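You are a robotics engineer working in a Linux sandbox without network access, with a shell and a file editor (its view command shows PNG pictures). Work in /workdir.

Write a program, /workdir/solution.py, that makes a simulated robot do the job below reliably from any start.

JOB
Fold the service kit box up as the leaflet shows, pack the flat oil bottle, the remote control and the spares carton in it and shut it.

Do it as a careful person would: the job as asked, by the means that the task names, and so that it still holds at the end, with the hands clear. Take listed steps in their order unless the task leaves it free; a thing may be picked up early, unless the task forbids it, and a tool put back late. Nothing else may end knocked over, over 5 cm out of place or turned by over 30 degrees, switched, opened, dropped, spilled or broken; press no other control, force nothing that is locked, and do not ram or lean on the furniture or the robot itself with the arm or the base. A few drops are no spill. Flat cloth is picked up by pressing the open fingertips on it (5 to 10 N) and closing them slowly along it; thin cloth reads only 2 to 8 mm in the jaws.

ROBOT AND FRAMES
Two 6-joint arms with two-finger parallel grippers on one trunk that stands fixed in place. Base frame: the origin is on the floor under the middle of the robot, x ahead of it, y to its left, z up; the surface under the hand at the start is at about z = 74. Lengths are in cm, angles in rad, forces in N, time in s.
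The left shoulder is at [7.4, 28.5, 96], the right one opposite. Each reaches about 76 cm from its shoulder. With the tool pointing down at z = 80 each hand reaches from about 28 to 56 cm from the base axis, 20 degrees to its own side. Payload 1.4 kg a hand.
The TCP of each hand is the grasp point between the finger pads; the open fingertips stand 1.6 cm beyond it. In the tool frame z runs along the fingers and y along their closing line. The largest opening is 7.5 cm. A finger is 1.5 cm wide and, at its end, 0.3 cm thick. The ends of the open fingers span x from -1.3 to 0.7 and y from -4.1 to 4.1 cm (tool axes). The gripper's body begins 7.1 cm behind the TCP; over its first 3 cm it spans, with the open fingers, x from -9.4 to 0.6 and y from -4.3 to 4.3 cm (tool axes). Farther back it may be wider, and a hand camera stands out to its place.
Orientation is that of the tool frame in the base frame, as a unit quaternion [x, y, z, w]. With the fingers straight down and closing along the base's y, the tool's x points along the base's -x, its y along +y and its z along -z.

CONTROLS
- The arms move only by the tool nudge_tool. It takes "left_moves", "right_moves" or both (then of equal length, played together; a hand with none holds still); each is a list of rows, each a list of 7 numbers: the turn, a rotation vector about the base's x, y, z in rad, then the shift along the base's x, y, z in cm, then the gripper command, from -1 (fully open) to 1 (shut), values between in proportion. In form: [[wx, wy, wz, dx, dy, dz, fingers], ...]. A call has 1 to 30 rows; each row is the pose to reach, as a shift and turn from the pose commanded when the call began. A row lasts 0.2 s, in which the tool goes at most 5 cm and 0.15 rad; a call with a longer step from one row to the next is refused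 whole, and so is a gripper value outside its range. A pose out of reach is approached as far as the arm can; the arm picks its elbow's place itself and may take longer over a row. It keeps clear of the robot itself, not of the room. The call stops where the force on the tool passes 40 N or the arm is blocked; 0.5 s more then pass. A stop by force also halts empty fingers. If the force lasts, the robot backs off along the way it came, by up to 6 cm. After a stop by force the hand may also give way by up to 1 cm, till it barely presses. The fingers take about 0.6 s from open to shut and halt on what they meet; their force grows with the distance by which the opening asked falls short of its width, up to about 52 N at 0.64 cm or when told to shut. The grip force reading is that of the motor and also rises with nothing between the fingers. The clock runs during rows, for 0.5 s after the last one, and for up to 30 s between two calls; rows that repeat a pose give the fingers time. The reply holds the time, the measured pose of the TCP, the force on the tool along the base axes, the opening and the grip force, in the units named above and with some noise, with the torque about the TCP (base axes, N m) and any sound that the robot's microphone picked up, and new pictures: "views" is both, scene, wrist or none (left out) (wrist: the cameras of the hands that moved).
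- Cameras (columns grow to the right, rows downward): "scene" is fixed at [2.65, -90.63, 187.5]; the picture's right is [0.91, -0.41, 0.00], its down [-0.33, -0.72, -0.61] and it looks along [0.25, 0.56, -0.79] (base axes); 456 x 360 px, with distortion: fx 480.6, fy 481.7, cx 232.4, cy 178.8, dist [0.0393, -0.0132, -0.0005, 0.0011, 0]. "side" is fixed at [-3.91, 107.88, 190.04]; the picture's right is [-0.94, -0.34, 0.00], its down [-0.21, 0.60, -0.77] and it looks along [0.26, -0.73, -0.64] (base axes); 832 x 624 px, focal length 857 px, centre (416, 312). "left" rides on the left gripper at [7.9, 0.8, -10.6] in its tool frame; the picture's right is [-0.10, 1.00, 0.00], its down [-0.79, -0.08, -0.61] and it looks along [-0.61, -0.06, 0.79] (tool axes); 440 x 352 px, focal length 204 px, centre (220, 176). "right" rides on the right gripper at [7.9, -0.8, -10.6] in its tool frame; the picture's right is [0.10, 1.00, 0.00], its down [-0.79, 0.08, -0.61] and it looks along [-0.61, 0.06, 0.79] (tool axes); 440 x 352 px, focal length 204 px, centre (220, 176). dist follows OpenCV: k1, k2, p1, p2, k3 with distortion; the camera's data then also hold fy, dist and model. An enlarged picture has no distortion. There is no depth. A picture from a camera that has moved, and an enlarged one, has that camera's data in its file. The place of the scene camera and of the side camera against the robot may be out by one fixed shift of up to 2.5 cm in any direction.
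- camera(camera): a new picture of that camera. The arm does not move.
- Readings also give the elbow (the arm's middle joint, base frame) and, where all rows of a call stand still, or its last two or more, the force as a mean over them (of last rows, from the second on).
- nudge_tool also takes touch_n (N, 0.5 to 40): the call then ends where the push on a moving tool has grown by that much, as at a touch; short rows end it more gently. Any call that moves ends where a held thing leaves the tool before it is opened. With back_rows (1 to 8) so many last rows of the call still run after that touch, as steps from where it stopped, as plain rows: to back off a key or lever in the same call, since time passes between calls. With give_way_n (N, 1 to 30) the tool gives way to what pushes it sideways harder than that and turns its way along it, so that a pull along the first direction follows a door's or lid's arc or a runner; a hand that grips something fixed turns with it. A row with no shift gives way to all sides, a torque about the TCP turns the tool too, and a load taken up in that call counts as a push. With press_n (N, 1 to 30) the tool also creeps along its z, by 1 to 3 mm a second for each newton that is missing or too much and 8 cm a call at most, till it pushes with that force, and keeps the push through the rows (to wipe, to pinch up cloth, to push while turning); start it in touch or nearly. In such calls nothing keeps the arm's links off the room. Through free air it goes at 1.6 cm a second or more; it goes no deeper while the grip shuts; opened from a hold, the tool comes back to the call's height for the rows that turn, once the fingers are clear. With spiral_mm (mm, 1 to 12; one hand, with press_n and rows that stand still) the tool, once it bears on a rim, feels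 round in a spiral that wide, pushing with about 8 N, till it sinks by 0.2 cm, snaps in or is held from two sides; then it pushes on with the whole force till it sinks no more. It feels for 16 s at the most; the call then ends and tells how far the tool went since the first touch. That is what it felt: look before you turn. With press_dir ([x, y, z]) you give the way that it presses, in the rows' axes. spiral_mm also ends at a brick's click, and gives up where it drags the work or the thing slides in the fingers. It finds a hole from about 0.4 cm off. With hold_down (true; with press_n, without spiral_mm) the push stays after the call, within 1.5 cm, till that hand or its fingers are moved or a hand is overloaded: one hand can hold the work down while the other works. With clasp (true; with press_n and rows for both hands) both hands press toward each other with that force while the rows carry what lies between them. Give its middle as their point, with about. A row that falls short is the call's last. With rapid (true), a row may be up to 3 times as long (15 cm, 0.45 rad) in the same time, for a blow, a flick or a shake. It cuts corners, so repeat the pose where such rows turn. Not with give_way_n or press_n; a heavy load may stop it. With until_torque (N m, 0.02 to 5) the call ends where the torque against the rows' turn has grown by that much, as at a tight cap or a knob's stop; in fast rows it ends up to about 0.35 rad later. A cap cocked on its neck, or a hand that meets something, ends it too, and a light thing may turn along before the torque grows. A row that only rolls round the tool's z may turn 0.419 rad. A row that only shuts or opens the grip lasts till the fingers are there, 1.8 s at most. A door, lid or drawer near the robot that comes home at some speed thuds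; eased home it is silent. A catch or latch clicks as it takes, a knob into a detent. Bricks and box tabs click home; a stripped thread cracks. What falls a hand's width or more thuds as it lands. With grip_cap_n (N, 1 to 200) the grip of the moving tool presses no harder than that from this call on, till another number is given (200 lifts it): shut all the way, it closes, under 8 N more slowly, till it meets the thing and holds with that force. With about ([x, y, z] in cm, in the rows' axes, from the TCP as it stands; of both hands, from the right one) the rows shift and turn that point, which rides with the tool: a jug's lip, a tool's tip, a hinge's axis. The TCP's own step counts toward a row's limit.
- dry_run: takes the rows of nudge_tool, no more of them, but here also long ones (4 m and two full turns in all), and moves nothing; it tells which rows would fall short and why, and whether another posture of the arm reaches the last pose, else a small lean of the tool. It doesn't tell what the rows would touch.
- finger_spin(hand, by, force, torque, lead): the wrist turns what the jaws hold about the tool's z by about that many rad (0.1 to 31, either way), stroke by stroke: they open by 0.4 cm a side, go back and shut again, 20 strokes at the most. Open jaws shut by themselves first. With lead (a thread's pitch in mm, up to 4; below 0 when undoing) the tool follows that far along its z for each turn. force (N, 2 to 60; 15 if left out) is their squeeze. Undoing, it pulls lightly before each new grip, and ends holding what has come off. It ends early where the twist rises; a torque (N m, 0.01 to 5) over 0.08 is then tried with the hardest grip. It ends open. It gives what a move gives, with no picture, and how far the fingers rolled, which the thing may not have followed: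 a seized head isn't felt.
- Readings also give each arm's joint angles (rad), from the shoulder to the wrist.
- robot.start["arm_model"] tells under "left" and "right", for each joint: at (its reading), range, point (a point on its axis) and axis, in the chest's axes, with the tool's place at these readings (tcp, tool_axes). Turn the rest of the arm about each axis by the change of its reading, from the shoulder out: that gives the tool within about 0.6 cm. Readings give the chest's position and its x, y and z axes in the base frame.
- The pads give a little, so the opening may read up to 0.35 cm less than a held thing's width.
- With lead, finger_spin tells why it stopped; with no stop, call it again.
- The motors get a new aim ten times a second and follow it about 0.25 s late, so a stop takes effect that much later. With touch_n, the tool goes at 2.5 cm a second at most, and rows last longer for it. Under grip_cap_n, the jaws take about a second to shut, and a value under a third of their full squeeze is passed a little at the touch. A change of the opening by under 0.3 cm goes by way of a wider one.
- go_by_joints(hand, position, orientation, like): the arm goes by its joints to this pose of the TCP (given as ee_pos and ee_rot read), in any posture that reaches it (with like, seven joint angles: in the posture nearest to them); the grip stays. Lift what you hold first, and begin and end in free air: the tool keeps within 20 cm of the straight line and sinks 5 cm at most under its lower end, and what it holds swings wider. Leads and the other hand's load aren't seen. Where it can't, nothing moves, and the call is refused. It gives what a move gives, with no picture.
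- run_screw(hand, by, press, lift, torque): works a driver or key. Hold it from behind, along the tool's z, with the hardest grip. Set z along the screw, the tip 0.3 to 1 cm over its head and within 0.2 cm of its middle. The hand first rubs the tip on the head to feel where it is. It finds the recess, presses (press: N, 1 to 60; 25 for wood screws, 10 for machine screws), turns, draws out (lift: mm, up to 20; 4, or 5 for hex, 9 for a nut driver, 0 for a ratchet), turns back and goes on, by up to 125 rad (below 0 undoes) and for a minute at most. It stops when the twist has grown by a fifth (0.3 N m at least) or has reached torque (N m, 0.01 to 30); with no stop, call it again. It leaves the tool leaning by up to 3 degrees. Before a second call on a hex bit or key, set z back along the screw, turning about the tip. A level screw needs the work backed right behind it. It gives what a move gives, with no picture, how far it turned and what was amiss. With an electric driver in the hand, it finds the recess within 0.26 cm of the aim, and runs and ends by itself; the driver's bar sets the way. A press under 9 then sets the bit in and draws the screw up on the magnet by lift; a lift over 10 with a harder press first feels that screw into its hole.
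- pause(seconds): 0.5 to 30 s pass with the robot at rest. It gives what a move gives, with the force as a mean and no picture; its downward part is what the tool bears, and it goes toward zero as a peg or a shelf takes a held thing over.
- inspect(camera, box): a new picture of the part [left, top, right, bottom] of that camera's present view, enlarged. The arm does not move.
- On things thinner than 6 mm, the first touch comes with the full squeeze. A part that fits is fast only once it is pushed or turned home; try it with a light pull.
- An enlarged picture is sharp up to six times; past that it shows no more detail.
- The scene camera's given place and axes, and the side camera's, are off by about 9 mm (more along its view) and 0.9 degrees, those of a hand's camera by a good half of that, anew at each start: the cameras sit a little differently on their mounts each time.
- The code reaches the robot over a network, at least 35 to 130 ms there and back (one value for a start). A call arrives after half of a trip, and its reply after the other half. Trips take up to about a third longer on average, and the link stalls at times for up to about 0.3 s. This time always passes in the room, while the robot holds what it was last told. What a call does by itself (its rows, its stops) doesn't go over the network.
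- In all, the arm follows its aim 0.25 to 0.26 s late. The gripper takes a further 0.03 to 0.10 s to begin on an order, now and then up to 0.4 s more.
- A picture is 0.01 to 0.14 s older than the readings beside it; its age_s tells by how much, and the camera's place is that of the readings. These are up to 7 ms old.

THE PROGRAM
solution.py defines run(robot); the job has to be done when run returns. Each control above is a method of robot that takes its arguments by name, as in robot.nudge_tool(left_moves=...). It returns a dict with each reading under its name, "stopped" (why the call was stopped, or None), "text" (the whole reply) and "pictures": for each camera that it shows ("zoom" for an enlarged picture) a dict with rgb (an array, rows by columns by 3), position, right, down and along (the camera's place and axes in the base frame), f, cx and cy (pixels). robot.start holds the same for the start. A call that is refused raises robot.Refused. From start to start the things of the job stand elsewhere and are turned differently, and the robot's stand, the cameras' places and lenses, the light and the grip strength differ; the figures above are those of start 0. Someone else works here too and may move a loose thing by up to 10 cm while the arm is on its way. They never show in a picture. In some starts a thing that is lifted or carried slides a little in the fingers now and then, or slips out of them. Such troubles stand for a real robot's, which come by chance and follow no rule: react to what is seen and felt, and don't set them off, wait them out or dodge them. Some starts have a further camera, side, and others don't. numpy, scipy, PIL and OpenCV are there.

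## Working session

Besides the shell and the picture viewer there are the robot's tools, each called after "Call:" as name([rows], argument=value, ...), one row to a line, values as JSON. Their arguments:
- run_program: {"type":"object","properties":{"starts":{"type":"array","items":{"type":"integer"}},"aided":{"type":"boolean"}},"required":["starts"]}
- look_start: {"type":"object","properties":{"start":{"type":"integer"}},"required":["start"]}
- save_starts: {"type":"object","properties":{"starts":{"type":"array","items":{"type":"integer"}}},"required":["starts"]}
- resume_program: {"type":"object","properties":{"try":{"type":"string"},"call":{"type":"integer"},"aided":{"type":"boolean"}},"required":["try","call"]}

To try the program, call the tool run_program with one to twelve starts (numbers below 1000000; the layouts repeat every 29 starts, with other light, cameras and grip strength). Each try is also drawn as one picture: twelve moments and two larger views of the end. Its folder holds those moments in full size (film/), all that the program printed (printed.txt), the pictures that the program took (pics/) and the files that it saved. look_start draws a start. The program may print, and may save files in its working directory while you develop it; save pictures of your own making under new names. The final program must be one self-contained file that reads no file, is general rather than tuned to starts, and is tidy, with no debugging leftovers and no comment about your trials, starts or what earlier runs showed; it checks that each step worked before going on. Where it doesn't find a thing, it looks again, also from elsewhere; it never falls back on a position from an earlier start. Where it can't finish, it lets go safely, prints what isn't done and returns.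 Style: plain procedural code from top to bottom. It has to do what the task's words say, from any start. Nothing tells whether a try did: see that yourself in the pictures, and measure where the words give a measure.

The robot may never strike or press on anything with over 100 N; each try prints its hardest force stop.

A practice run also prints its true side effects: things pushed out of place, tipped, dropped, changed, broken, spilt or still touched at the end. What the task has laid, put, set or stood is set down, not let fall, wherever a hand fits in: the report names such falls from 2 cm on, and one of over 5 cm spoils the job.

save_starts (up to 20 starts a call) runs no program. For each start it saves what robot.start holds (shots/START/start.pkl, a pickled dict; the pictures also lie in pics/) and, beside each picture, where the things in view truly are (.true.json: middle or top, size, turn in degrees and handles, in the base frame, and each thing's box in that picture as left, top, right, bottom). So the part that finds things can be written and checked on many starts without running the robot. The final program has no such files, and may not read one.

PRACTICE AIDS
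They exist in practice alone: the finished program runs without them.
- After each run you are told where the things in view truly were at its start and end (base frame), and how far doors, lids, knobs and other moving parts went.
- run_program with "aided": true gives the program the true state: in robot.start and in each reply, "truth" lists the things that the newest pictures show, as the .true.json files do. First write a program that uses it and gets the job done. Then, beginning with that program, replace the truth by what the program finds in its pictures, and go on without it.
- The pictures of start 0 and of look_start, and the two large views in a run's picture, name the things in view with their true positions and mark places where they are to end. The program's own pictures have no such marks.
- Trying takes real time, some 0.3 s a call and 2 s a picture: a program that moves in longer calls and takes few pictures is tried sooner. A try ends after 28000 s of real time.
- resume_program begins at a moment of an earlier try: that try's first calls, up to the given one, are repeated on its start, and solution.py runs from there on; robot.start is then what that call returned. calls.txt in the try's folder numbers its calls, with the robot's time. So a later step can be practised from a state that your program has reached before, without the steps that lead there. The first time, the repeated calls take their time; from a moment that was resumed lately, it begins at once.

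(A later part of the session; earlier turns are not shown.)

Call:
run_program(starts=[87,94,95,96,98,106,107,108,109,113,114,115])

```text
start 87: the program ran to its end; ended at 1360 s after 534 calls; force stops 0; side effects: none; picture: runs/067_start87/film.png
truly, at the start (base frame, cm): service kit box middle [48.9, -0.1, 74.1], turned -176.0 degrees; flat oil bottle middle [38.3, -40.5, 75.0], turned 87.0 degrees; service kit box inside top [48.9, -0.2, 74.3], turned -176.0 degrees; remote control middle [55.2, -41.3, 74.8], turned 37.0 degrees; spares carton middle [33.4, 19.7, 75.0], turned 76.0 degrees; service kit box right side middle [36.4, -0.9, 74.1], turned to 0.0 degrees (shut 90.0, open 0.0); service kit box right lid wing middle [38.7, -21.7, 74.1], turned to 0.0 degrees (shut 90.0, open 0.0); service kit box right front ear middle [35.7, 9.9, 74.1], turned to -0.0 degrees (shut 90.0, open 0.0); service kit box right back ear middle [37.1, -11.4, 74.1], turned to 0.0 degrees (shut 90.0, open 0.0); service kit box lid flap middle [50.9, -30.2, 74.1], turned to 0.0 degrees (shut 90.0, open 0.0); service kit box lid middle [50.2, -20.6, 74.1], turned to 0.0 degrees (shut 90.0, open 0.0); service kit box front wall middle [48.2, 10.5, 74.1], turned to -0.0 degrees (shut 90.0, open 0.0); service kit box wall top middle [48.1, 13.2, 74.1], turned to -0.0 degrees (shut 90.0, open 0.0); service kit box inner wall middle [47.9, 15.9, 74.1], turned to 0.0 degrees (shut 90.0, open 0.0); service kit box back wall middle [49.6, -10.6, 74.1], turned to -0.0 degrees (shut 90.0, open 0.0); service kit box left lid wing middle [61.8, -20.2, 74.1], turned to 0.0 degrees (shut 90.0, open 0.0)
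truly, at the end (base frame, cm): service kit box middle [36.5, 10.9, 74.1], turned -178.0 degrees; flat oil bottle middle [42.4, 9.3, 75.3], turned -178.0 degrees; service kit box inside top [36.5, 10.7, 74.3], turned -178.0 degrees; remote control middle [30.6, 9.8, 75.1], turned -178.0 degrees; spares carton middle [36.3, 8.4, 75.3], turned 3.0 degrees; red lead middle [31.0, 41.7, 74.3]; service kit box wall top middle [36.2, 18.7, 79.0], turned to 79.9 degrees (shut 90.0, open 0.0); service kit box front wall middle [36.2, 19.0, 76.6], turned to 89.5 degrees (shut 90.0, open 0.0); brown lead middle [40.0, 51.2, 74.3]; service kit box right front ear middle [28.9, 18.4, 76.6], turned to 89.6 degrees (shut 90.0, open 0.0); service kit box inner wall middle [36.2, 18.3, 76.7], turned to 99.2 degrees (shut 90.0, open 0.0); service kit box lid flap middle [36.2, 17.9, 76.8], turned to 86.5 degrees (shut 90.0, open 0.0); service kit box left front ear middle [43.4, 19.0, 76.6], turned to 89.6 degrees (shut 90.0, open 0.0); service kit box lid middle [36.5, 10.2, 78.9], turned to 93.2 degrees (shut 90.0, open 0.0); service kit box right lid wing middle [26.9, 10.1, 77.0], turned to 93.9 degrees (shut 90.0, open 0.0); service kit box right side middle [26.3, 10.5, 76.6], turned to 89.6 degrees (shut 90.0, open 0.0)
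truly, parts that move: service kit box right side turns from 90 (shut) to 0 (open) degrees: 0 at the start, 0 to 147 on the way, 89.6 at the end; service kit box right lid wing turns from 90 (shut) to 0 (open) degrees: 0 at the start, 0 to 157.6 on the way, 93.9 at the end; service kit box right front ear turns from 90 (shut) to 0 (open) degrees: -0 at the start, -28.9 to 149.5 on the way, 89.6 at the end; service kit box right back ear turns from 90 (shut) to 0 (open) degrees: 0 at the start, -28.9 to 152.4 on the way, 89.4 at the end; service kit box lid flap turns from 90 (shut) to 0 (open) degrees: 0 at the start, 0 to 109.1 on the way, 86.5 at the end; service kit box lid turns from 90 (shut) to 0 (open) degrees: 0 at the start, -0.4 to 93.2 on the way, 93.2 at the end; service kit box front wall turns from 90 (shut) to 0 (open) degrees: -0 at the start, -0.1 to 90.6 on the way, 89.5 at the end; service kit box wall top turns from 90 (shut) to 0 (open) degrees: -0 at the start, -0.4 to 97.9 on the way, 79.9 at the end
The box is folded, packed and shut.

start 94: the program ran to its end; ended at 1554 s after 660 calls; force stops 1, the hardest at 40 N; side effects: none; picture: runs/067_start94/film.png
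truly, at the start (base frame, cm): service kit box middle [41.3, -7.9, 74.1], turned -10.0 degrees; flat oil bottle middle [42.3, -39.9, 75.0], turned 101.0 degrees; service kit box inside top [41.3, -7.7, 74.3], turned -10.0 degrees; remote control middle [30.0, -34.9, 74.8], turned -107.0 degrees; spares carton middle [30.3, 27.5, 75.0], turned -177.0 degrees; service kit box left back ear middle [30.9, 4.7, 74.1], turned to 0.0 degrees (shut 90.0, open 0.0); service kit box left lid wing middle [33.7, 14.8, 74.1], turned to 0.0 degrees (shut 90.0, open 0.0); service kit box left side middle [28.9, -5.6, 74.1], turned to 0.0 degrees (shut 90.0, open 0.0); service kit box back wall middle [43.2, 2.5, 74.1], turned to -0.0 degrees (shut 90.0, open 0.0); service kit box lid middle [45.0, 12.4, 74.1], turned to 0.0 degrees (shut 90.0, open 0.0); service kit box inner wall middle [38.4, -23.6, 74.1], turned to -0.0 degrees (shut 90.0, open 0.0); service kit box left front ear middle [27.0, -16.2, 74.1], turned to -0.0 degrees (shut 90.0, open 0.0); service kit box wall top middle [38.9, -21.0, 74.1], turned to -0.0 degrees (shut 90.0, open 0.0); service kit box front wall middle [39.4, -18.3, 74.1], turned to -0.0 degrees (shut 90.0, open 0.0); service kit box lid flap middle [46.8, 21.9, 74.1], turned to 0.0 degrees (shut 90.0, open 0.0); service kit box right back ear middle [55.5, 0.2, 74.1], turned to 0.0 degrees (shut 90.0, open 0.0)
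truly, at the end (base frame, cm): service kit box middle [36.6, -10.9, 74.1], turned 6.0 degrees; flat oil bottle middle [30.8, -11.9, 75.3], turned -173.0 degrees; service kit box inside top [36.6, -10.7, 74.3], turned 6.0 degrees; remote control middle [25.4, -34.2, 74.8], turned -106.0 degrees; spares carton middle [42.1, 31.3, 75.0], turned 179.0 degrees; service kit box lid flap middle [33.8, 16.9, 82.5], turned to 51.4 degrees (shut 90.0, open 0.0); service kit box wall top middle [37.4, -18.7, 79.0], turned to 79.6 degrees (shut 90.0, open 0.0); service kit box lid middle [34.6, 9.0, 78.2], turned to -1.6 degrees (shut 90.0, open 0.0); service kit box front wall middle [37.4, -19.0, 76.6], turned to 89.5 degrees (shut 90.0, open 0.0); service kit box right lid wing middle [44.1, 9.7, 80.1], turned to 94.8 degrees (shut 90.0, open 0.0); service kit box left lid wing middle [25.0, 7.7, 80.1], turned to 91.6 degrees (shut 90.0, open 0.0); service kit box inner wall middle [37.3, -18.3, 76.7], turned to 99.4 degrees (shut 90.0, open 0.0); service kit box right front ear middle [44.6, -17.9, 76.6], turned to 89.6 degrees (shut 90.0, open 0.0); service kit box left front ear middle [30.2, -19.4, 76.6], turned to 89.6 degrees (shut 90.0, open 0.0); service kit box right side middle [46.7, -9.8, 76.6], turned to 89.7 degrees (shut 90.0, open 0.0); service kit box left side middle [26.5, -11.9, 76.6], turned to 89.5 degrees (shut 90.0, open 0.0)
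truly, parts that move: service kit box left back ear turns from 90 (shut) to 0 (open) degrees: 0 at the start, -27.9 to 153.8 on the way, 89.7 at the end; service kit box left lid wing turns from 90 (shut) to 0 (open) degrees: 0 at the start, 0 to 153.4 on the way, 91.6 at the end; service kit box left side turns from 90 (shut) to 0 (open) degrees: 0 at the start, 0 to 146.6 on the way, 89.5 at the end; service kit box back wall turns from 90 (shut) to 0 (open) degrees: -0 at the start, -0.3 to 53 on the way, 20.2 at the end; service kit box lid turns from 90 (shut) to 0 (open) degrees: 0 at the start, -1.6 to 11.9 on the way, -1.6 at the end; service kit box inner wall turns from 90 (shut) to 0 (open) degrees: -0 at the start, -0.1 to 113 on the way, 99.4 at the end; service kit box left front ear turns from 90 (shut) to 0 (open) degrees: -0 at the start, -27.9 to 149.7 on the way, 89.6 at the end; service kit box wall top turns from 90 (shut) to 0 (open) degrees: -0 at the start, -0 to 98.4 on the way, 79.6 at the end
Trying again, because no hand can reach the work.
Trying again, because no hand can reach the work.
Trying again, because no hand can reach the work.
Trying again, because no hand can reach the work.
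Trying again, because no hand can reach the work.
Trying again, because no hand can reach the work.
Trying again, because no hand can reach the work.
Stopped because pack remote control did not work. Not done: packing it, shutting it.

start 95: the program ran to its end; ended at 1585 s after 616 calls; force stops 0; side effects: none; picture: runs/067_start95/film.png
truly, at the start (base frame, cm): service kit box middle [46.2, -12.2, 74.1], turned 16.0 degrees; flat oil bottle middle [32.3, -36.2, 75.0], turned -27.0 degrees; service kit box inside top [46.2, -12.0, 74.3], turned 16.0 degrees; remote control middle [57.0, -36.5, 74.8], turned 95.0 degrees; spares carton middle [37.7, 32.2, 75.0], turned -124.0 degrees; service kit box left lid wing middle [29.5, 4.9, 74.1], turned to 0.0 degrees (shut 90.0, open 0.0); service kit box left front ear middle [37.0, -25.9, 74.1], turned to -0.0 degrees (shut 90.0, open 0.0); service kit box left side middle [34.1, -15.6, 74.1], turned to 0.0 degrees (shut 90.0, open 0.0); service kit box left back ear middle [31.3, -5.4, 74.1], turned to 0.0 degrees (shut 90.0, open 0.0); service kit box lid middle [40.7, 7.7, 74.1], turned to 0.0 degrees (shut 90.0, open 0.0); service kit box lid flap middle [38.1, 16.9, 74.1], turned to 0.0 degrees (shut 90.0, open 0.0); service kit box back wall middle [43.4, -2.0, 74.1], turned to -0.0 degrees (shut 90.0, open 0.0); service kit box front wall middle [49.1, -22.4, 74.1], turned to -0.0 degrees (shut 90.0, open 0.0); service kit box wall top middle [49.8, -25.0, 74.1], turned to -0.0 degrees (shut 90.0, open 0.0); service kit box inner wall middle [50.5, -27.6, 74.1], turned to -0.0 degrees (shut 90.0, open 0.0); service kit box right lid wing middle [51.7, 11.1, 74.1], turned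 to 0.0 degrees (shut 90.0, open 0.0)
truly, at the end (base frame, cm): service kit box middle [37.9, -13.2, 74.1], turned 0.0 degrees; flat oil bottle middle [32.1, -13.5, 75.3], turned -1.0 degrees; service kit box inside top [37.9, -13.1, 74.3], turned 0.0 degrees; remote control middle [43.9, -13.7, 75.1], turned 180.0 degrees; spares carton middle [38.2, -9.3, 75.3], turned 180.0 degrees; service kit box wall top middle [37.9, -21.1, 79.0], turned to 80.8 degrees (shut 90.0, open 0.0); red lead middle [31.0, 46.7, 74.3]; service kit box front wall middle [37.9, -21.4, 76.6], turned to 89.5 degrees (shut 90.0, open 0.0); service kit box left front ear middle [30.6, -21.0, 76.6], turned to 89.6 degrees (shut 90.0, open 0.0); service kit box inner wall middle [37.9, -20.7, 76.7], turned to 98.3 degrees (shut 90.0, open 0.0); service kit box lid flap middle [37.9, -20.2, 76.7], turned to 86.0 degrees (shut 90.0, open 0.0); service kit box right front ear middle [45.1, -21.1, 76.6], turned to 89.6 degrees (shut 90.0, open 0.0); red plug middle [33.4, 57.3, 74.6], turned 0.0 degrees; service kit box lid middle [37.9, -12.5, 78.8], turned to 93.7 degrees (shut 90.0, open 0.0); red plug middle [28.6, 57.3, 74.6], turned 0.0 degrees; brown lead middle [40.0, 56.2, 74.3]
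truly, parts that move: service kit box left lid wing turns from 90 (shut) to 0 (open) degrees: 0 at the start, 0 to 158.7 on the way, 94.7 at the end; service kit box left front ear turns from 90 (shut) to 0 (open) degrees: -0 at the start, -27.9 to 151.7 on the way, 89.6 at the end; service kit box left side turns from 90 (shut) to 0 (open) degrees: 0 at the start, 0 to 146.5 on the way, 89.4 at the end; service kit box left back ear turns from 90 (shut) to 0 (open) degrees: 0 at the start, -27.9 to 151.2 on the way, 89.4 at the end; service kit box lid turns from 90 (shut) to 0 (open) degrees: 0 at the start, -0.6 to 93.7 on the way, 93.7 at the end; service kit box lid flap turns from 90 (shut) to 0 (open) degrees: 0 at the start, 0 to 121.3 on the way, 86 at the end; service kit box back wall turns from 90 (shut) to 0 (open) degrees: -0 at the start, -0.5 to 90.5 on the way, 87.5 at the end; service kit box front wall turns from 90 (shut) to 0 (open) degrees: -0 at the start, -0.2 to 90.6 on the way, 89.5 at the end
The box is folded, packed and shut.

start 96: the program ran to its end; ended at 1325 s after 517 calls; force stops 1, the hardest at 40 N; side effects: none; picture: runs/067_start96/film.png
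truly, at the start (base frame, cm): service kit box middle [41.1, -7.5, 74.1], turned -7.0 degrees; flat oil bottle middle [39.0, -33.7, 75.0], turned -113.0 degrees; service kit box inside top [41.1, -7.4, 74.3], turned -7.0 degrees; remote control middle [55.6, -32.0, 74.8], turned 30.0 degrees; spares carton middle [44.3, 31.9, 75.0], turned 162.0 degrees; service kit box left front ear middle [27.4, -16.8, 74.1], turned to -0.0 degrees (shut 90.0, open 0.0); service kit box inner wall middle [39.2, -23.4, 74.1], turned to -0.0 degrees (shut 90.0, open 0.0); service kit box wall top middle [39.5, -20.7, 74.1], turned to -0.0 degrees (shut 90.0, open 0.0); service kit box front wall middle [39.8, -18.0, 74.1], turned to -0.0 degrees (shut 90.0, open 0.0); service kit box left back ear middle [29.8, 4.4, 74.1], turned to 0.0 degrees (shut 90.0, open 0.0); service kit box left side middle [28.6, -6.1, 74.1], turned to 0.0 degrees (shut 90.0, open 0.0); service kit box left lid wing middle [32.0, 14.6, 74.1], turned to 0.0 degrees (shut 90.0, open 0.0); service kit box back wall middle [42.3, 3.0, 74.1], turned to -0.0 degrees (shut 90.0, open 0.0); service kit box lid middle [43.4, 13.0, 74.1], turned to 0.0 degrees (shut 90.0, open 0.0); service kit box right front ear middle [52.3, -19.6, 74.1], turned to -0.0 degrees (shut 90.0, open 0.0); service kit box lid flap middle [44.5, 22.5, 74.1], turned to 0.0 degrees (shut 90.0, open 0.0)
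truly, at the end (base frame, cm): service kit box middle [37.2, -7.3, 74.1], turned -3.0 degrees; flat oil bottle middle [31.3, -8.0, 75.3], turned 0.0 degrees; service kit box inside top [37.2, -7.2, 74.3], turned -3.0 degrees; remote control middle [43.0, -7.9, 75.1], turned 177.0 degrees; spares carton middle [37.5, -3.5, 75.3], turned -3.0 degrees; red lead middle [26.0, 46.7, 74.3]; service kit box wall top middle [36.8, -15.2, 79.0], turned to 80.9 degrees (shut 90.0, open 0.0); service kit box front wall middle [36.7, -15.5, 76.6], turned to 89.5 degrees (shut 90.0, open 0.0); service kit box inner wall middle [36.8, -14.8, 76.7], turned to 98.2 degrees (shut 90.0, open 0.0); service kit box left front ear middle [29.5, -14.8, 76.6], turned to 89.6 degrees (shut 90.0, open 0.0); brown lead middle [35.0, 56.2, 74.3]; service kit box lid flap middle [36.8, -14.3, 76.4], turned to 85.3 degrees (shut 90.0, open 0.0); red plug middle [28.4, 57.3, 74.6], turned 0.0 degrees; service kit box right front ear middle [44.0, -15.5, 76.6], turned to 89.6 degrees (shut 90.0, open 0.0); red plug middle [23.6, 57.3, 74.6], turned 0.0 degrees; service kit box lid middle [37.2, -6.6, 78.7], turned to 94.5 degrees (shut 90.0, open 0.0)
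truly, parts that move: service kit box left front ear turns from 90 (shut) to 0 (open) degrees: -0 at the start, -29.5 to 153.4 on the way, 89.6 at the end; service kit box inner wall turns from 90 (shut) to 0 (open) degrees: -0 at the start, -0 to 110.7 on the way, 98.2 at the end; service kit box wall top turns from 90 (shut) to 0 (open) degrees: -0 at the start, -0 to 98.1 on the way, 80.9 at the end; service kit box front wall turns from 90 (shut) to 0 (open) degrees: -0 at the start, -0.2 to 90.6 on the way, 89.5 at the end; service kit box left back ear turns from 90 (shut) to 0 (open) degrees: 0 at the start, -29.5 to 153.7 on the way, 89.8 at the end; service kit box left side turns from 90 (shut) to 0 (open) degrees: 0 at the start, 0 to 147.1 on the way, 89.7 at the end; service kit box left lid wing turns from 90 (shut) to 0 (open) degrees: 0 at the start, 0 to 150.9 on the way, 90.1 at the end; service kit box back wall turns from 90 (shut) to 0 (open) degrees: -0 at the start, -0.3 to 90.5 on the way, 87.5 at the end
The box is folded, packed and shut.

start 98: the program ran to its end; ended at 1556 s after 623 calls; force stops 0; side effects: none; picture: runs/067_start98/film.png
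truly, at the start (base frame, cm): service kit box middle [33.7, -17.7, 74.1], turned -24.0 degrees; flat oil bottle middle [41.3, -55.2, 75.0], turned 158.0 degrees; service kit box inside top [33.8, -17.6, 74.3], turned -24.0 degrees; remote control middle [54.9, -40.0, 74.8], turned 40.0 degrees; spares carton middle [40.1, 21.8, 75.0], turned -42.0 degrees; service kit box left back ear middle [26.5, -3.1, 74.1], turned to 0.0 degrees (shut 90.0, open 0.0); service kit box left lid wing middle [31.6, 6.1, 74.1], turned to 0.0 degrees (shut 90.0, open 0.0); service kit box back wall middle [38.0, -8.0, 74.1], turned to -0.0 degrees (shut 90.0, open 0.0); service kit box lid middle [42.0, 1.2, 74.1], turned to 0.0 degrees (shut 90.0, open 0.0); service kit box left side middle [22.2, -12.7, 74.1], turned to 0.0 degrees (shut 90.0, open 0.0); service kit box inner wall middle [27.3, -32.4, 74.1], turned to -0.0 degrees (shut 90.0, open 0.0); service kit box wall top middle [28.4, -29.9, 74.1], turned to -0.0 degrees (shut 90.0, open 0.0); service kit box front wall middle [29.5, -27.4, 74.1], turned to -0.0 degrees (shut 90.0, open 0.0); service kit box right front ear middle [40.9, -32.6, 74.1], turned to -0.0 degrees (shut 90.0, open 0.0); service kit box lid flap middle [45.9, 10.0, 74.1], turned to 0.0 degrees (shut 90.0, open 0.0); service kit box right side middle [45.3, -22.8, 74.1], turned to 0.0 degrees (shut 90.0, open 0.0)
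truly, at the end (base frame, cm): service kit box middle [37.4, -8.6, 74.1], turned 0.0 degrees; flat oil bottle middle [31.3, -9.3, 75.3], turned 180.0 degrees; service kit box inside top [37.4, -8.5, 74.3], turned 0.0 degrees; remote control middle [43.1, -8.7, 75.1], turned -178.0 degrees; spares carton middle [37.3, -5.1, 75.3], turned -180.0 degrees; red lead middle [26.0, 36.7, 74.3]; service kit box wall top middle [37.4, -16.5, 79.0], turned to 79.7 degrees (shut 90.0, open 0.0); service kit box front wall middle [37.4, -16.8, 76.6], turned to 89.5 degrees (shut 90.0, open 0.0); service kit box left front ear middle [30.2, -16.5, 76.6], turned to 89.6 degrees (shut 90.0, open 0.0); service kit box inner wall middle [37.4, -16.1, 76.7], turned to 99.3 degrees (shut 90.0, open 0.0); service kit box lid flap middle [37.4, -15.7, 76.6], turned to 85.8 degrees (shut 90.0, open 0.0); service kit box right front ear middle [44.7, -16.5, 76.6], turned to 89.6 degrees (shut 90.0, open 0.0); service kit box lid middle [37.4, -7.9, 78.7], turned to 94.0 degrees (shut 90.0, open 0.0); service kit box left side middle [27.2, -8.7, 76.6], turned to 89.5 degrees (shut 90.0, open 0.0); service kit box left lid wing middle [27.8, -8.2, 76.9], turned to 93.3 degrees (shut 90.0, open 0.0); service kit box right lid wing middle [46.8, -8.2, 76.9], turned to 99.2 degrees (shut 90.0, open 0.0)
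truly, parts that move: service kit box left back ear turns from 90 (shut) to 0 (open) degrees: 0 at the start, -28.3 to 152.8 on the way, 89.4 at the end; service kit box left lid wing turns from 90 (shut) to 0 (open) degrees: 0 at the start, 0 to 156.8 on the way, 93.3 at the end; service kit box back wall turns from 90 (shut) to 0 (open) degrees: -0 at the start, -1.1 to 90.5 on the way, 87.5 at the end; service kit box lid turns from 90 (shut) to 0 (open) degrees: 0 at the start, -0.6 to 94 on the way, 94 at the end; service kit box left side turns from 90 (shut) to 0 (open) degrees: 0 at the start, 0 to 146.8 on the way, 89.5 at the end; service kit box inner wall turns from 90 (shut) to 0 (open) degrees: -0 at the start, -0.1 to 112.1 on the way, 99.3 at the end; service kit box wall top turns from 90 (shut) to 0 (open) degrees: -0 at the start, -0 to 98.2 on the way, 79.7 at the end; service kit box front wall turns from 90 (shut) to 0 (open) degrees: -0 at the start, -0.1 to 90.6 on the way, 89.5 at the end
The box is folded, packed and shut.

start 106: the program ran to its end; ended at 1407 s after 561 calls; force stops 0; side effects: none; picture: runs/067_start106/film.png
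truly, at the start (base frame, cm): service kit box middle [38.1, 8.0, 74.1], turned 169.0 degrees; flat oil bottle middle [37.4, -36.7, 75.0], turned -6.0 degrees; service kit box inside top [38.0, 7.8, 74.3], turned 169.0 degrees; remote control middle [53.7, -28.5, 74.8], turned -50.0 degrees; spares carton middle [51.4, 33.3, 75.0], turned -1.0 degrees; service kit box lid middle [34.2, -12.3, 74.1], turned to 0.0 degrees (shut 90.0, open 0.0); service kit box right lid wing middle [22.8, -10.4, 74.1], turned to 0.0 degrees (shut 90.0, open 0.0); service kit box back wall middle [36.1, -2.4, 74.1], turned to -0.0 degrees (shut 90.0, open 0.0); service kit box lid flap middle [32.4, -21.7, 74.1], turned to 0.0 degrees (shut 90.0, open 0.0); service kit box right back ear middle [23.8, 0.0, 74.1], turned to 0.0 degrees (shut 90.0, open 0.0); service kit box left lid wing middle [45.5, -14.7, 74.1], turned to 0.0 degrees (shut 90.0, open 0.0); service kit box right side middle [25.7, 10.4, 74.1], turned to 0.0 degrees (shut 90.0, open 0.0); service kit box right front ear middle [27.8, 20.9, 74.1], turned to -0.0 degrees (shut 90.0, open 0.0); service kit box left back ear middle [48.4, -4.7, 74.1], turned to 0.0 degrees (shut 90.0, open 0.0); service kit box front wall middle [40.1, 18.4, 74.1], turned to -0.0 degrees (shut 90.0, open 0.0); service kit box wall top middle [40.6, 21.1, 74.1], turned to -0.0 degrees (shut 90.0, open 0.0)
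truly, at the end (base frame, cm): service kit box middle [37.7, 12.6, 74.1], turned -179.0 degrees; flat oil bottle middle [43.4, 11.4, 75.3], turned -179.0 degrees; service kit box inside top [37.7, 12.4, 74.3], turned -179.0 degrees; remote control middle [31.8, 12.0, 75.1], turned 1.0 degrees; service kit box wall top middle [37.6, 20.5, 79.0], turned to 79.7 degrees (shut 90.0, open 0.0); red lead middle [31.0, 46.7, 74.3]; service kit box front wall middle [37.6, 20.8, 76.6], turned to 89.5 degrees (shut 90.0, open 0.0); service kit box right front ear middle [30.3, 20.3, 76.6], turned to 89.6 degrees (shut 90.0, open 0.0); service kit box inner wall middle [37.6, 20.1, 76.7], turned to 99.3 degrees (shut 90.0, open 0.0); service kit box lid flap middle [37.6, 19.7, 76.9], turned to 89.3 degrees (shut 90.0, open 0.0); service kit box left front ear middle [44.8, 20.6, 76.6], turned to 89.6 degrees (shut 90.0, open 0.0); brown lead middle [40.0, 56.2, 74.3]; service kit box lid middle [37.7, 12.1, 78.9], turned to 90.8 degrees (shut 90.0, open 0.0); service kit box right lid wing middle [28.2, 12.2, 77.1], turned to 95.6 degrees (shut 90.0, open 0.0); service kit box right side middle [27.5, 12.5, 76.6], turned to 89.1 degrees (shut 90.0, open 0.0); service kit box left lid wing middle [47.2, 12.5, 77.1], turned to 95.5 degrees (shut 90.0, open 0.0)
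truly, parts that move: service kit box lid turns from 90 (shut) to 0 (open) degrees: 0 at the start, -0.3 to 90.8 on the way, 90.8 at the end; service kit box right lid wing turns from 90 (shut) to 0 (open) degrees: 0 at the start, 0 to 160.4 on the way, 95.6 at the end; service kit box back wall turns from 90 (shut) to 0 (open) degrees: -0 at the start, -0.6 to 90.5 on the way, 89.3 at the end; service kit box lid flap turns from 90 (shut) to 0 (open) degrees: 0 at the start, 0 to 126.7 on the way, 89.3 at the end; service kit box right back ear turns from 90 (shut) to 0 (open) degrees: 0 at the start, -31.1 to 153.9 on the way, 89.5 at the end; service kit box left lid wing turns from 90 (shut) to 0 (open) degrees: 0 at the start, 0 to 161.5 on the way, 95.5 at the end; service kit box right side turns from 90 (shut) to 0 (open) degrees: 0 at the start, 0 to 147.4 on the way, 89.1 at the end; service kit box right front ear turns from 90 (shut) to 0 (open) degrees: -0 at the start, -31.1 to 148.9 on the way, 89.6 at the end
The box is folded, packed and shut.

start 107: the program ran to its end; ended at 1348 s after 580 calls; force stops 1, the hardest at 40 N; side effects: none; picture: runs/067_start107/film.png
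truly, at the start (base frame, cm): service kit box middle [43.0, -7.5, 74.1], turned 20.0 degrees; flat oil bottle middle [37.0, -33.1, 75.0], turned 134.0 degrees; service kit box inside top [43.0, -7.4, 74.3], turned 20.0 degrees; remote control middle [64.7, -29.6, 74.8], turned -19.0 degrees; spares carton middle [41.6, 41.1, 75.0], turned -154.0 degrees; service kit box lid middle [35.9, 11.8, 74.1], turned to 0.0 degrees (shut 90.0, open 0.0); service kit box left lid wing middle [25.0, 8.1, 74.1], turned to 0.0 degrees (shut 90.0, open 0.0); service kit box back wall middle [39.4, 2.4, 74.1], turned to -0.0 degrees (shut 90.0, open 0.0); service kit box left back ear middle [27.6, -2.0, 74.1], turned to 0.0 degrees (shut 90.0, open 0.0); service kit box lid flap middle [32.6, 20.8, 74.1], turned to 0.0 degrees (shut 90.0, open 0.0); service kit box right lid wing middle [46.6, 16.1, 74.1], turned to 0.0 degrees (shut 90.0, open 0.0); service kit box right back ear middle [51.2, 6.7, 74.1], turned to 0.0 degrees (shut 90.0, open 0.0); service kit box left side middle [31.2, -11.9, 74.1], turned to 0.0 degrees (shut 90.0, open 0.0); service kit box right side middle [54.8, -3.2, 74.1], turned to 0.0 degrees (shut 90.0, open 0.0); iron flywheel middle [45.5, -79.5, 75.2], turned -65.0 degrees; service kit box front wall middle [46.7, -17.5, 74.1], turned to -0.0 degrees (shut 90.0, open 0.0)
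truly, at the end (base frame, cm): service kit box middle [36.8, -13.6, 74.1], turned 1.0 degrees; flat oil bottle middle [36.0, -46.3, 75.0], turned 89.0 degrees; service kit box inside top [36.8, -13.4, 74.3], turned 1.0 degrees; remote control middle [64.7, -29.6, 74.8], turned -19.0 degrees; spares carton middle [41.6, 41.1, 75.0], turned -154.0 degrees; service kit box inner wall middle [36.9, -22.5, 79.6], turned to 68.7 degrees (shut 90.0, open 0.0); service kit box wall top middle [36.9, -24.7, 78.3], turned to 35.5 degrees (shut 90.0, open 0.0); service kit box front wall middle [36.9, -23.2, 76.1], turned to 52.3 degrees (shut 90.0, open 0.0); service kit box lid flap middle [36.6, 16.6, 74.2], turned to 0.0 degrees (shut 90.0, open 0.0); service kit box left front ear middle [29.6, -21.5, 76.6], turned to 88.7 degrees (shut 90.0, open 0.0); service kit box right front ear middle [44.2, -21.4, 76.7], turned to 89.0 degrees (shut 90.0, open 0.0); service kit box lid middle [36.6, 7.0, 74.2], turned to -0.6 degrees (shut 90.0, open 0.0); service kit box left lid wing middle [25.1, 7.2, 74.2], turned to 0.1 degrees (shut 90.0, open 0.0); service kit box right lid wing middle [48.2, 7.4, 74.2], turned to 0.1 degrees (shut 90.0, open 0.0); service kit box left side middle [26.6, -13.7, 76.6], turned to 88.2 degrees (shut 90.0, open 0.0); service kit box right side middle [47.0, -13.5, 76.6], turned to 88.0 degrees (shut 90.0, open 0.0)
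truly, parts that move: service kit box lid turns from 90 (shut) to 0 (open) degrees: 0 at the start, -0.6 to 0.1 on the way, -0.6 at the end; service kit box left lid wing turns from 90 (shut) to 0 (open) degrees: 0 at the start, 0 to 0.2 on the way, 0.1 at the end; service kit box back wall turns from 90 (shut) to 0 (open) degrees: -0 at the start, -0.1 to 3.8 on the way, 0.5 at the end; service kit box left back ear turns from 90 (shut) to 0 (open) degrees: 0 at the start, -30.1 to 152.3 on the way, 89.4 at the end; service kit box lid flap turns from 90 (shut) to 0 (open) degrees: 0 at the start, 0 to 0.1 on the way, 0 at the end; service kit box right lid wing turns from 90 (shut) to 0 (open) degrees: 0 at the start, 0 to 0.1 on the way, 0.1 at the end; service kit box right back ear turns from 90 (shut) to 0 (open) degrees: 0 at the start, -34.9 to 147.2 on the way, 86.3 at the end; service kit box left side turns from 90 (shut) to 0 (open) degrees: 0 at the start, 0 to 147.2 on the way, 88.2 at the end
Trying again, because the right hand was stopped while pushing.
Stopped because roll front did not work. Not done: folding the box, packing it, shutting it.

start 108: the program ran to its end; ended at 1552 s after 633 calls; force stops 0; side effects: none; picture: runs/067_start108/film.png
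truly, at the start (base frame, cm): service kit box middle [51.2, -11.6, 74.1], turned 32.0 degrees; flat oil bottle middle [44.4, -39.0, 75.0], turned -172.0 degrees; service kit box inside top [51.1, -11.5, 74.3], turned 32.0 degrees; remote control middle [69.2, -38.4, 74.8], turned -81.0 degrees; spares carton middle [49.0, 27.9, 75.0], turned 100.0 degrees; service kit box left lid wing middle [30.3, 0.0, 74.1], turned to 0.0 degrees (shut 90.0, open 0.0); service kit box lid flap middle [35.1, 14.0, 74.1], turned to 0.0 degrees (shut 90.0, open 0.0); service kit box lid middle [40.2, 5.9, 74.1], turned to -0.0 degrees (shut 90.0, open 0.0); service kit box left back ear middle [35.0, -9.3, 74.1], turned to 0.0 degrees (shut 90.0, open 0.0); service kit box left side middle [40.5, -18.3, 74.1], turned to 0.0 degrees (shut 90.0, open 0.0); service kit box back wall middle [45.6, -2.6, 74.1], turned to -0.0 degrees (shut 90.0, open 0.0); service kit box left front ear middle [46.2, -27.4, 74.1], turned to -0.0 degrees (shut 90.0, open 0.0); service kit box right lid wing middle [49.9, 12.3, 74.1], turned to 0.0 degrees (shut 90.0, open 0.0); service kit box front wall middle [56.8, -20.6, 74.1], turned to -0.0 degrees (shut 90.0, open 0.0); service kit box right back ear middle [56.2, 4.0, 74.1], turned to 0.0 degrees (shut 90.0, open 0.0); service kit box wall top middle [58.2, -22.9, 74.1], turned to -0.0 degrees (shut 90.0, open 0.0)
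truly, at the end (base frame, cm): service kit box middle [45.8, -11.2, 74.1], turned 0.0 degrees; flat oil bottle middle [40.0, -11.9, 75.3], turned 1.0 degrees; service kit box inside top [45.8, -11.0, 74.3], turned 0.0 degrees; remote control middle [51.4, -12.0, 75.1], turned -1.0 degrees; spares carton middle [45.8, -7.6, 75.3], turned -1.0 degrees; red lead middle [41.0, 41.7, 74.3]; service kit box left front ear middle [38.6, -19.0, 76.6], turned to 89.6 degrees (shut 90.0, open 0.0); service kit box wall top middle [45.8, -19.1, 79.0], turned to 80.7 degrees (shut 90.0, open 0.0); red plug middle [38.6, 52.3, 74.6], turned 0.0 degrees; service kit box front wall middle [45.8, -19.4, 76.6], turned to 89.5 degrees (shut 90.0, open 0.0); service kit box inner wall middle [45.8, -18.7, 76.7], turned to 98.3 degrees (shut 90.0, open 0.0); red plug middle [43.4, 52.3, 74.6], turned 0.0 degrees; service kit box lid flap middle [45.8, -18.2, 76.7], turned to 86.1 degrees (shut 90.0, open 0.0); brown lead middle [50.0, 51.2, 74.3]; service kit box right front ear middle [53.0, -19.1, 76.6], turned to 89.6 degrees (shut 90.0, open 0.0); service kit box left side middle [35.7, -11.2, 76.6], turned to 89.8 degrees (shut 90.0, open 0.0)
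truly, parts that move: service kit box left lid wing turns from 90 (shut) to 0 (open) degrees: 0 at the start, 0 to 163 on the way, 97.4 at the end; service kit box lid flap turns from 90 (shut) to 0 (open) degrees: 0 at the start, 0 to 123.3 on the way, 86.1 at the end; service kit box lid turns from 90 (shut) to 0 (open) degrees: -0 at the start, -0.6 to 93.6 on the way, 93.6 at the end; service kit box left back ear turns from 90 (shut) to 0 (open) degrees: 0 at the start, -58.6 to 149.1 on the way, 89.4 at the end; service kit box left side turns from 90 (shut) to 0 (open) degrees: 0 at the start, 0 to 155 on the way, 89.8 at the end; service kit box back wall turns from 90 (shut) to 0 (open) degrees: -0 at the start, -1.1 to 90.5 on the way, 87.5 at the end; service kit box left front ear turns from 90 (shut) to 0 (open) degrees: -0 at the start, -58.6 to 150.4 on the way, 89.6 at the end; service kit box right lid wing turns from 90 (shut) to 0 (open) degrees: 0 at the start, 0 to 168 on the way, 99.9 at the end
Trying again, because the spares carton slipped out of the fingers.
The box is folded, packed and shut.

start 109: the program ran to its end; ended at 1422 s after 561 calls; force stops 1, the hardest at 40 N; side effects: none; picture: runs/067_start109/film.png
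truly, at the start (base frame, cm): service kit box middle [41.1, 8.3, 74.1], turned -173.0 degrees; flat oil bottle middle [66.3, -25.0, 75.0], turned -105.0 degrees; service kit box inside top [41.1, 8.1, 74.3], turned -173.0 degrees; remote control middle [48.2, -31.6, 74.8], turned 37.0 degrees; spares carton middle [39.1, 35.6, 75.0], turned 65.0 degrees; service kit box right lid wing middle [32.1, -13.9, 74.1], turned to 0.0 degrees (shut 90.0, open 0.0); service kit box right back ear middle [29.9, -3.6, 74.1], turned to 0.0 degrees (shut 90.0, open 0.0); service kit box lid middle [43.5, -12.2, 74.1], turned to 0.0 degrees (shut 90.0, open 0.0); service kit box back wall middle [42.3, -2.2, 74.1], turned to -0.0 degrees (shut 90.0, open 0.0); service kit box right side middle [28.6, 6.8, 74.1], turned to 0.0 degrees (shut 90.0, open 0.0); service kit box right front ear middle [27.4, 17.5, 74.1], turned to -0.0 degrees (shut 90.0, open 0.0); service kit box front wall middle [39.9, 18.8, 74.1], turned to -0.0 degrees (shut 90.0, open 0.0); service kit box lid flap middle [44.7, -21.7, 74.1], turned to 0.0 degrees (shut 90.0, open 0.0); service kit box wall top middle [39.5, 21.5, 74.1], turned to -0.0 degrees (shut 90.0, open 0.0); service kit box inner wall middle [39.2, 24.2, 74.1], turned to 0.0 degrees (shut 90.0, open 0.0); service kit box left lid wing middle [55.0, -11.1, 74.1], turned to 0.0 degrees (shut 90.0, open 0.0)
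truly, at the end (base frame, cm): service kit box middle [38.4, 12.6, 74.1], turned -178.0 degrees; flat oil bottle middle [44.5, 11.9, 75.3], turned 2.0 degrees; service kit box inside top [38.4, 12.4, 74.3], turned -178.0 degrees; remote control middle [32.8, 11.3, 75.1], turned 180.0 degrees; spares carton middle [38.4, 10.1, 75.3], turned 2.0 degrees; service kit box wall top middle [38.1, 20.5, 79.0], turned to 79.4 degrees (shut 90.0, open 0.0); service kit box front wall middle [38.1, 20.8, 76.6], turned to 89.5 degrees (shut 90.0, open 0.0); service kit box right front ear middle [30.9, 20.2, 76.6], turned to 89.6 degrees (shut 90.0, open 0.0); service kit box inner wall middle [38.1, 20.1, 76.7], turned to 99.6 degrees (shut 90.0, open 0.0); service kit box lid flap middle [38.1, 19.6, 77.0], turned to 87.2 degrees (shut 90.0, open 0.0); red lead middle [31.0, 51.7, 74.3]; service kit box left front ear middle [45.4, 20.7, 76.6], turned to 89.6 degrees (shut 90.0, open 0.0); service kit box lid middle [38.4, 11.9, 78.9], turned to 92.5 degrees (shut 90.0, open 0.0); service kit box right lid wing middle [28.8, 11.9, 77.1], turned to 92.3 degrees (shut 90.0, open 0.0); service kit box right side middle [28.2, 12.3, 76.6], turned to 89.2 degrees (shut 90.0, open 0.0); brown lead middle [40.0, 61.2, 74.3]
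truly, parts that move: service kit box right lid wing turns from 90 (shut) to 0 (open) degrees: 0 at the start, 0 to 154.7 on the way, 92.3 at the end; service kit box right back ear turns from 90 (shut) to 0 (open) degrees: 0 at the start, -27.9 to 150 on the way, 89.4 at the end; service kit box lid turns from 90 (shut) to 0 (open) degrees: 0 at the start, -0.5 to 92.5 on the way, 92.5 at the end; service kit box back wall turns from 90 (shut) to 0 (open) degrees: -0 at the start, -0.5 to 90.5 on the way, 87.6 at the end; service kit box right side turns from 90 (shut) to 0 (open) degrees: 0 at the start, 0 to 146.8 on the way, 89.2 at the end; service kit box right front ear turns from 90 (shut) to 0 (open) degrees: -0 at the start, -28 to 150.2 on the way, 89.6 at the end; service kit box front wall turns from 90 (shut) to 0 (open) degrees: -0 at the start, -0.2 to 90.8 on the way, 89.5 at the end; service kit box lid flap turns from 90 (shut) to 0 (open) degrees: 0 at the start, 0 to 115.8 on the way, 87.2 at the end
The box is folded, packed and shut.

start 113: the program ran to its end; ended at 1812 s after 715 calls; force stops 0; side effects: none; picture: runs/067_start113/film.png
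truly, at the start (base frame, cm): service kit box middle [52.7, 5.4, 74.1], turned 33.0 degrees; flat oil bottle middle [48.0, -24.2, 75.0], turned 152.0 degrees; service kit box inside top [52.6, 5.6, 74.3], turned 33.0 degrees; remote control middle [60.8, -22.5, 74.8], turned 107.0 degrees; spares carton middle [71.5, 45.0, 75.0], turned 120.0 degrees; service kit box left lid wing middle [31.7, 16.7, 74.1], turned to 0.0 degrees (shut 90.0, open 0.0); service kit box lid middle [41.5, 22.7, 74.1], turned to -0.0 degrees (shut 90.0, open 0.0); service kit box lid flap middle [36.3, 30.8, 74.1], turned to 0.0 degrees (shut 90.0, open 0.0); service kit box left back ear middle [36.5, 7.4, 74.1], turned to 0.0 degrees (shut 90.0, open 0.0); service kit box left front ear middle [48.1, -10.4, 74.1], turned to -0.0 degrees (shut 90.0, open 0.0); service kit box back wall middle [47.0, 14.3, 74.1], turned to -0.0 degrees (shut 90.0, open 0.0); service kit box left side middle [42.2, -1.4, 74.1], turned to 0.0 degrees (shut 90.0, open 0.0); service kit box right lid wing middle [51.0, 29.3, 74.1], turned to 0.0 degrees (shut 90.0, open 0.0); service kit box right back ear middle [57.5, 21.1, 74.1], turned to 0.0 degrees (shut 90.0, open 0.0); service kit box front wall middle [58.5, -3.4, 74.1], turned to -0.0 degrees (shut 90.0, open 0.0); service kit box wall top middle [60.0, -5.7, 74.1], turned to -0.0 degrees (shut 90.0, open 0.0)
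truly, at the end (base frame, cm): service kit box middle [43.0, -10.6, 74.1], turned 2.0 degrees; flat oil bottle middle [37.4, -11.8, 75.3], turned -177.0 degrees; service kit box inside top [43.0, -10.4, 74.3], turned 2.0 degrees; remote control middle [49.2, -10.4, 75.1], turned -178.0 degrees; spares carton middle [42.7, -5.9, 75.3], turned 2.0 degrees; service kit box left front ear middle [35.9, -18.6, 76.6], turned to 89.6 degrees (shut 90.0, open 0.0); service kit box wall top middle [43.2, -18.4, 79.0], turned to 80.2 degrees (shut 90.0, open 0.0); service kit box front wall middle [43.2, -18.7, 76.6], turned to 89.5 degrees (shut 90.0, open 0.0); service kit box inner wall middle [43.2, -18.0, 76.7], turned to 98.8 degrees (shut 90.0, open 0.0); service kit box lid flap middle [43.2, -17.6, 76.8], turned to 86.6 degrees (shut 90.0, open 0.0); service kit box right front ear middle [50.4, -18.2, 76.6], turned to 89.6 degrees (shut 90.0, open 0.0); red lead middle [41.0, 56.7, 74.3]; service kit box left side middle [32.8, -10.9, 76.6], turned to 89.3 degrees (shut 90.0, open 0.0); service kit box left lid wing middle [33.4, -10.4, 77.0], turned to 94.4 degrees (shut 90.0, open 0.0); service kit box lid middle [42.9, -9.8, 78.9], turned to 93.1 degrees (shut 90.0, open 0.0); service kit box right lid wing middle [52.4, -9.9, 77.0], turned to 96.4 degrees (shut 90.0, open 0.0)
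truly, parts that move: service kit box left lid wing turns from 90 (shut) to 0 (open) degrees: 0 at the start, 0 to 158 on the way, 94.4 at the end; service kit box lid turns from 90 (shut) to 0 (open) degrees: -0 at the start, -3.1 to 93.1 on the way, 93.1 at the end; service kit box lid flap turns from 90 (shut) to 0 (open) degrees: 0 at the start, 0 to 126.2 on the way, 86.6 at the end; service kit box left back ear turns from 90 (shut) to 0 (open) degrees: 0 at the start, -71.7 to 154.8 on the way, 89.4 at the end; service kit box left front ear turns from 90 (shut) to 0 (open) degrees: -0 at the start, -71.8 to 154.1 on the way, 89.6 at the end; service kit box back wall turns from 90 (shut) to 0 (open) degrees: -0 at the start, -1.1 to 90.5 on the way, 87.4 at the end; service kit box left side turns from 90 (shut) to 0 (open) degrees: 0 at the start, 0 to 158.7 on the way, 89.3 at the end; service kit box right lid wing turns from 90 (shut) to 0 (open) degrees: 0 at the start, 0 to 164.7 on the way, 96.4 at the end
Trying again, because the spares carton is out of reach.
Trying again, because what the left hand held has slipped out.
The box is folded, packed and shut.

start 114: the program ran to its end; ended at 693 s after 297 calls; force stops 0; side effects: none; picture: runs/067_start114/film.png
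truly, at the start (base frame, cm): service kit box middle [37.8, -1.9, 74.1], turned 20.0 degrees; flat oil bottle middle [40.1, -39.2, 75.0], turned -120.0 degrees; service kit box inside top [37.7, -1.8, 74.3], turned 20.0 degrees; remote control middle [61.6, -24.4, 74.8], turned 15.0 degrees; spares carton middle [56.7, 36.7, 75.0], turned -85.0 degrees; service kit box left back ear middle [22.4, 3.6, 74.1], turned to 0.0 degrees (shut 90.0, open 0.0); service kit box back wall middle [34.1, 8.0, 74.1], turned to -0.0 degrees (shut 90.0, open 0.0); service kit box left lid wing middle [19.7, 13.7, 74.1], turned to 0.0 degrees (shut 90.0, open 0.0); service kit box lid middle [30.7, 17.4, 74.1], turned to -0.0 degrees (shut 90.0, open 0.0); service kit box left side middle [26.0, -6.3, 74.1], turned to 0.0 degrees (shut 90.0, open 0.0); service kit box left front ear middle [29.7, -16.3, 74.1], turned to -0.0 degrees (shut 90.0, open 0.0); service kit box lid flap middle [27.3, 26.4, 74.1], turned to 0.0 degrees (shut 90.0, open 0.0); service kit box right back ear middle [45.9, 12.3, 74.1], turned to 0.0 degrees (shut 90.0, open 0.0); service kit box right lid wing middle [41.4, 21.7, 74.1], turned to 0.0 degrees (shut 90.0, open 0.0); service kit box front wall middle [41.4, -11.9, 74.1], turned to -0.0 degrees (shut 90.0, open 0.0); service kit box wall top middle [42.4, -14.4, 74.1], turned to -0.0 degrees (shut 90.0, open 0.0)
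truly, at the end (base frame, cm): service kit box middle [37.4, -7.1, 74.1], turned 2.0 degrees; flat oil bottle middle [40.1, -39.2, 75.0], turned -120.0 degrees; service kit box inside top [37.4, -6.9, 74.3], turned 2.0 degrees; remote control middle [61.6, -24.4, 74.8], turned 15.0 degrees; spares carton middle [56.7, 36.7, 75.0], turned -85.0 degrees; service kit box lid flap middle [36.3, 23.1, 74.2], turned to 0.1 degrees (shut 90.0, open 0.0); service kit box inner wall middle [38.0, -23.1, 74.2], turned to 0.2 degrees (shut 90.0, open 0.0); service kit box wall top middle [37.9, -20.4, 74.2], turned to -0.1 degrees (shut 90.0, open 0.0); service kit box front wall middle [37.8, -17.7, 74.2], turned to 0.3 degrees (shut 90.0, open 0.0); service kit box left front ear middle [27.1, -18.2, 76.5], turned to -7.3 degrees (shut 90.0, open 0.0); service kit box lid middle [36.6, 13.5, 74.2], turned to -0.1 degrees (shut 90.0, open 0.0); service kit box right front ear middle [50.3, -17.4, 74.3], turned to 0.3 degrees (shut 90.0, open 0.0); service kit box right lid wing middle [48.2, 14.3, 74.2], turned to 0.4 degrees (shut 90.0, open 0.0); service kit box left lid wing middle [25.1, 13.4, 74.2], turned to 0.2 degrees (shut 90.0, open 0.0); service kit box left side middle [27.0, -7.5, 76.6], turned to 84.8 degrees (shut 90.0, open 0.0); service kit box back wall middle [37.0, 3.5, 74.2], turned to 0.0 degrees (shut 90.0, open 0.0)
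truly, parts that move: service kit box left back ear turns from 90 (shut) to 0 (open) degrees: 0 at the start, -19.6 to 0.1 on the way, -7.3 at the end; service kit box back wall turns from 90 (shut) to 0 (open) degrees: -0 at the start, -1.2 to 0.4 on the way, 0 at the end; service kit box left lid wing turns from 90 (shut) to 0 (open) degrees: 0 at the start, 0 to 0.3 on the way, 0.2 at the end; service kit box lid turns from 90 (shut) to 0 (open) degrees: -0 at the start, -0.3 to 0.1 on the way, -0.1 at the end; service kit box left side turns from 90 (shut) to 0 (open) degrees: 0 at the start, 0 to 143.2 on the way, 84.8 at the end; service kit box left front ear turns from 90 (shut) to 0 (open) degrees: -0 at the start, -19.6 to -0 on the way, -7.3 at the end; service kit box lid flap turns from 90 (shut) to 0 (open) degrees: 0 at the start, 0 to 0.2 on the way, 0.1 at the end; service kit box right back ear turns from 90 (shut) to 0 (open) degrees: 0 at the start, 0 to 0.3 on the way, 0.2 at the end
Stopped because fold panel side+ did not work. Not done: folding the box, packing it, shutting it.

start 115: the program ran to its end; ended at 1483 s after 580 calls; force stops 0; side effects: none; picture: runs/067_start115/film.png
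truly, at the start (base frame, cm): service kit box middle [44.3, -2.1, 74.1], turned -14.0 degrees; flat oil bottle middle [41.6, -30.6, 75.0], turned 89.0 degrees; service kit box inside top [44.3, -2.0, 74.3], turned -14.0 degrees; remote control middle [33.3, -23.2, 74.8], turned 75.0 degrees; spares carton middle [41.1, 36.1, 75.0], turned 19.0 degrees; service kit box left back ear middle [34.7, 11.2, 74.1], turned to 0.0 degrees (shut 90.0, open 0.0); service kit box left side middle [32.1, 1.0, 74.1], turned to 0.0 degrees (shut 90.0, open 0.0); service kit box left lid wing middle [38.2, 21.0, 74.1], turned to 0.0 degrees (shut 90.0, open 0.0); service kit box back wall middle [46.9, 8.1, 74.1], turned to -0.0 degrees (shut 90.0, open 0.0); service kit box left front ear middle [29.5, -9.4, 74.1], turned to -0.0 degrees (shut 90.0, open 0.0); service kit box inner wall middle [40.3, -17.6, 74.1], turned to 0.0 degrees (shut 90.0, open 0.0); service kit box wall top middle [41.0, -15.0, 74.1], turned to -0.0 degrees (shut 90.0, open 0.0); service kit box lid middle [49.4, 17.9, 74.1], turned to 0.0 degrees (shut 90.0, open 0.0); service kit box front wall middle [41.7, -12.4, 74.1], turned to -0.0 degrees (shut 90.0, open 0.0); service kit box lid flap middle [51.7, 27.2, 74.1], turned to 0.0 degrees (shut 90.0, open 0.0); service kit box right back ear middle [59.0, 5.0, 74.1], turned to 0.0 degrees (shut 90.0, open 0.0)
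truly, at the end (base frame, cm): service kit box middle [38.2, -8.6, 74.1], turned 1.0 degrees; flat oil bottle middle [32.2, -9.1, 75.3], turned -180.0 degrees; service kit box inside top [38.2, -8.4, 74.3], turned 1.0 degrees; remote control middle [44.2, -8.7, 75.1], turned -179.0 degrees; spares carton middle [38.5, -4.8, 75.3], turned 0.0 degrees; service kit box wall top middle [38.3, -16.4, 79.0], turned to 80.4 degrees (shut 90.0, open 0.0); service kit box left front ear middle [31.0, -16.5, 76.6], turned to 89.6 degrees (shut 90.0, open 0.0); service kit box front wall middle [38.3, -16.8, 76.6], turned to 89.5 degrees (shut 90.0, open 0.0); service kit box inner wall middle [38.3, -16.0, 76.7], turned to 98.6 degrees (shut 90.0, open 0.0); service kit box lid flap middle [38.3, -15.6, 76.7], turned to 86.1 degrees (shut 90.0, open 0.0); red lead middle [31.0, 56.7, 74.3]; service kit box right front ear middle [45.5, -16.3, 76.6], turned to 89.6 degrees (shut 90.0, open 0.0); service kit box lid middle [38.2, -7.9, 78.8], turned to 93.6 degrees (shut 90.0, open 0.0); service kit box left side middle [28.0, -8.7, 76.6], turned to 89.6 degrees (shut 90.0, open 0.0); service kit box left lid wing middle [28.6, -8.3, 76.9], turned to 92.7 degrees (shut 90.0, open 0.0); service kit box right lid wing middle [47.6, -8.0, 77.0], turned to 98.0 degrees (shut 90.0, open 0.0)
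truly, parts that move: service kit box left back ear turns from 90 (shut) to 0 (open) degrees: 0 at the start, -29.6 to 152.2 on the way, 89.5 at the end; service kit box left side turns from 90 (shut) to 0 (open) degrees: 0 at the start, 0 to 147.1 on the way, 89.6 at the end; service kit box left lid wing turns from 90 (shut) to 0 (open) degrees: 0 at the start, 0 to 163.6 on the way, 92.7 at the end; service kit box back wall turns from 90 (shut) to 0 (open) degrees: -0 at the start, -0.2 to 90.5 on the way, 87.5 at the end; service kit box left front ear turns from 90 (shut) to 0 (open) degrees: -0 at the start, -29.7 to 152.5 on the way, 89.6 at the end; service kit box inner wall turns from 90 (shut) to 0 (open) degrees: 0 at the start, 0 to 112.2 on the way, 98.6 at the end; service kit box wall top turns from 90 (shut) to 0 (open) degrees: -0 at the start, -0 to 97.7 on the way, 80.4 at the end; service kit box lid turns from 90 (shut) to 0 (open) degrees: 0 at the start, -0.7 to 93.6 on the way, 93.6 at the end
The box is folded, packed and shut.
```

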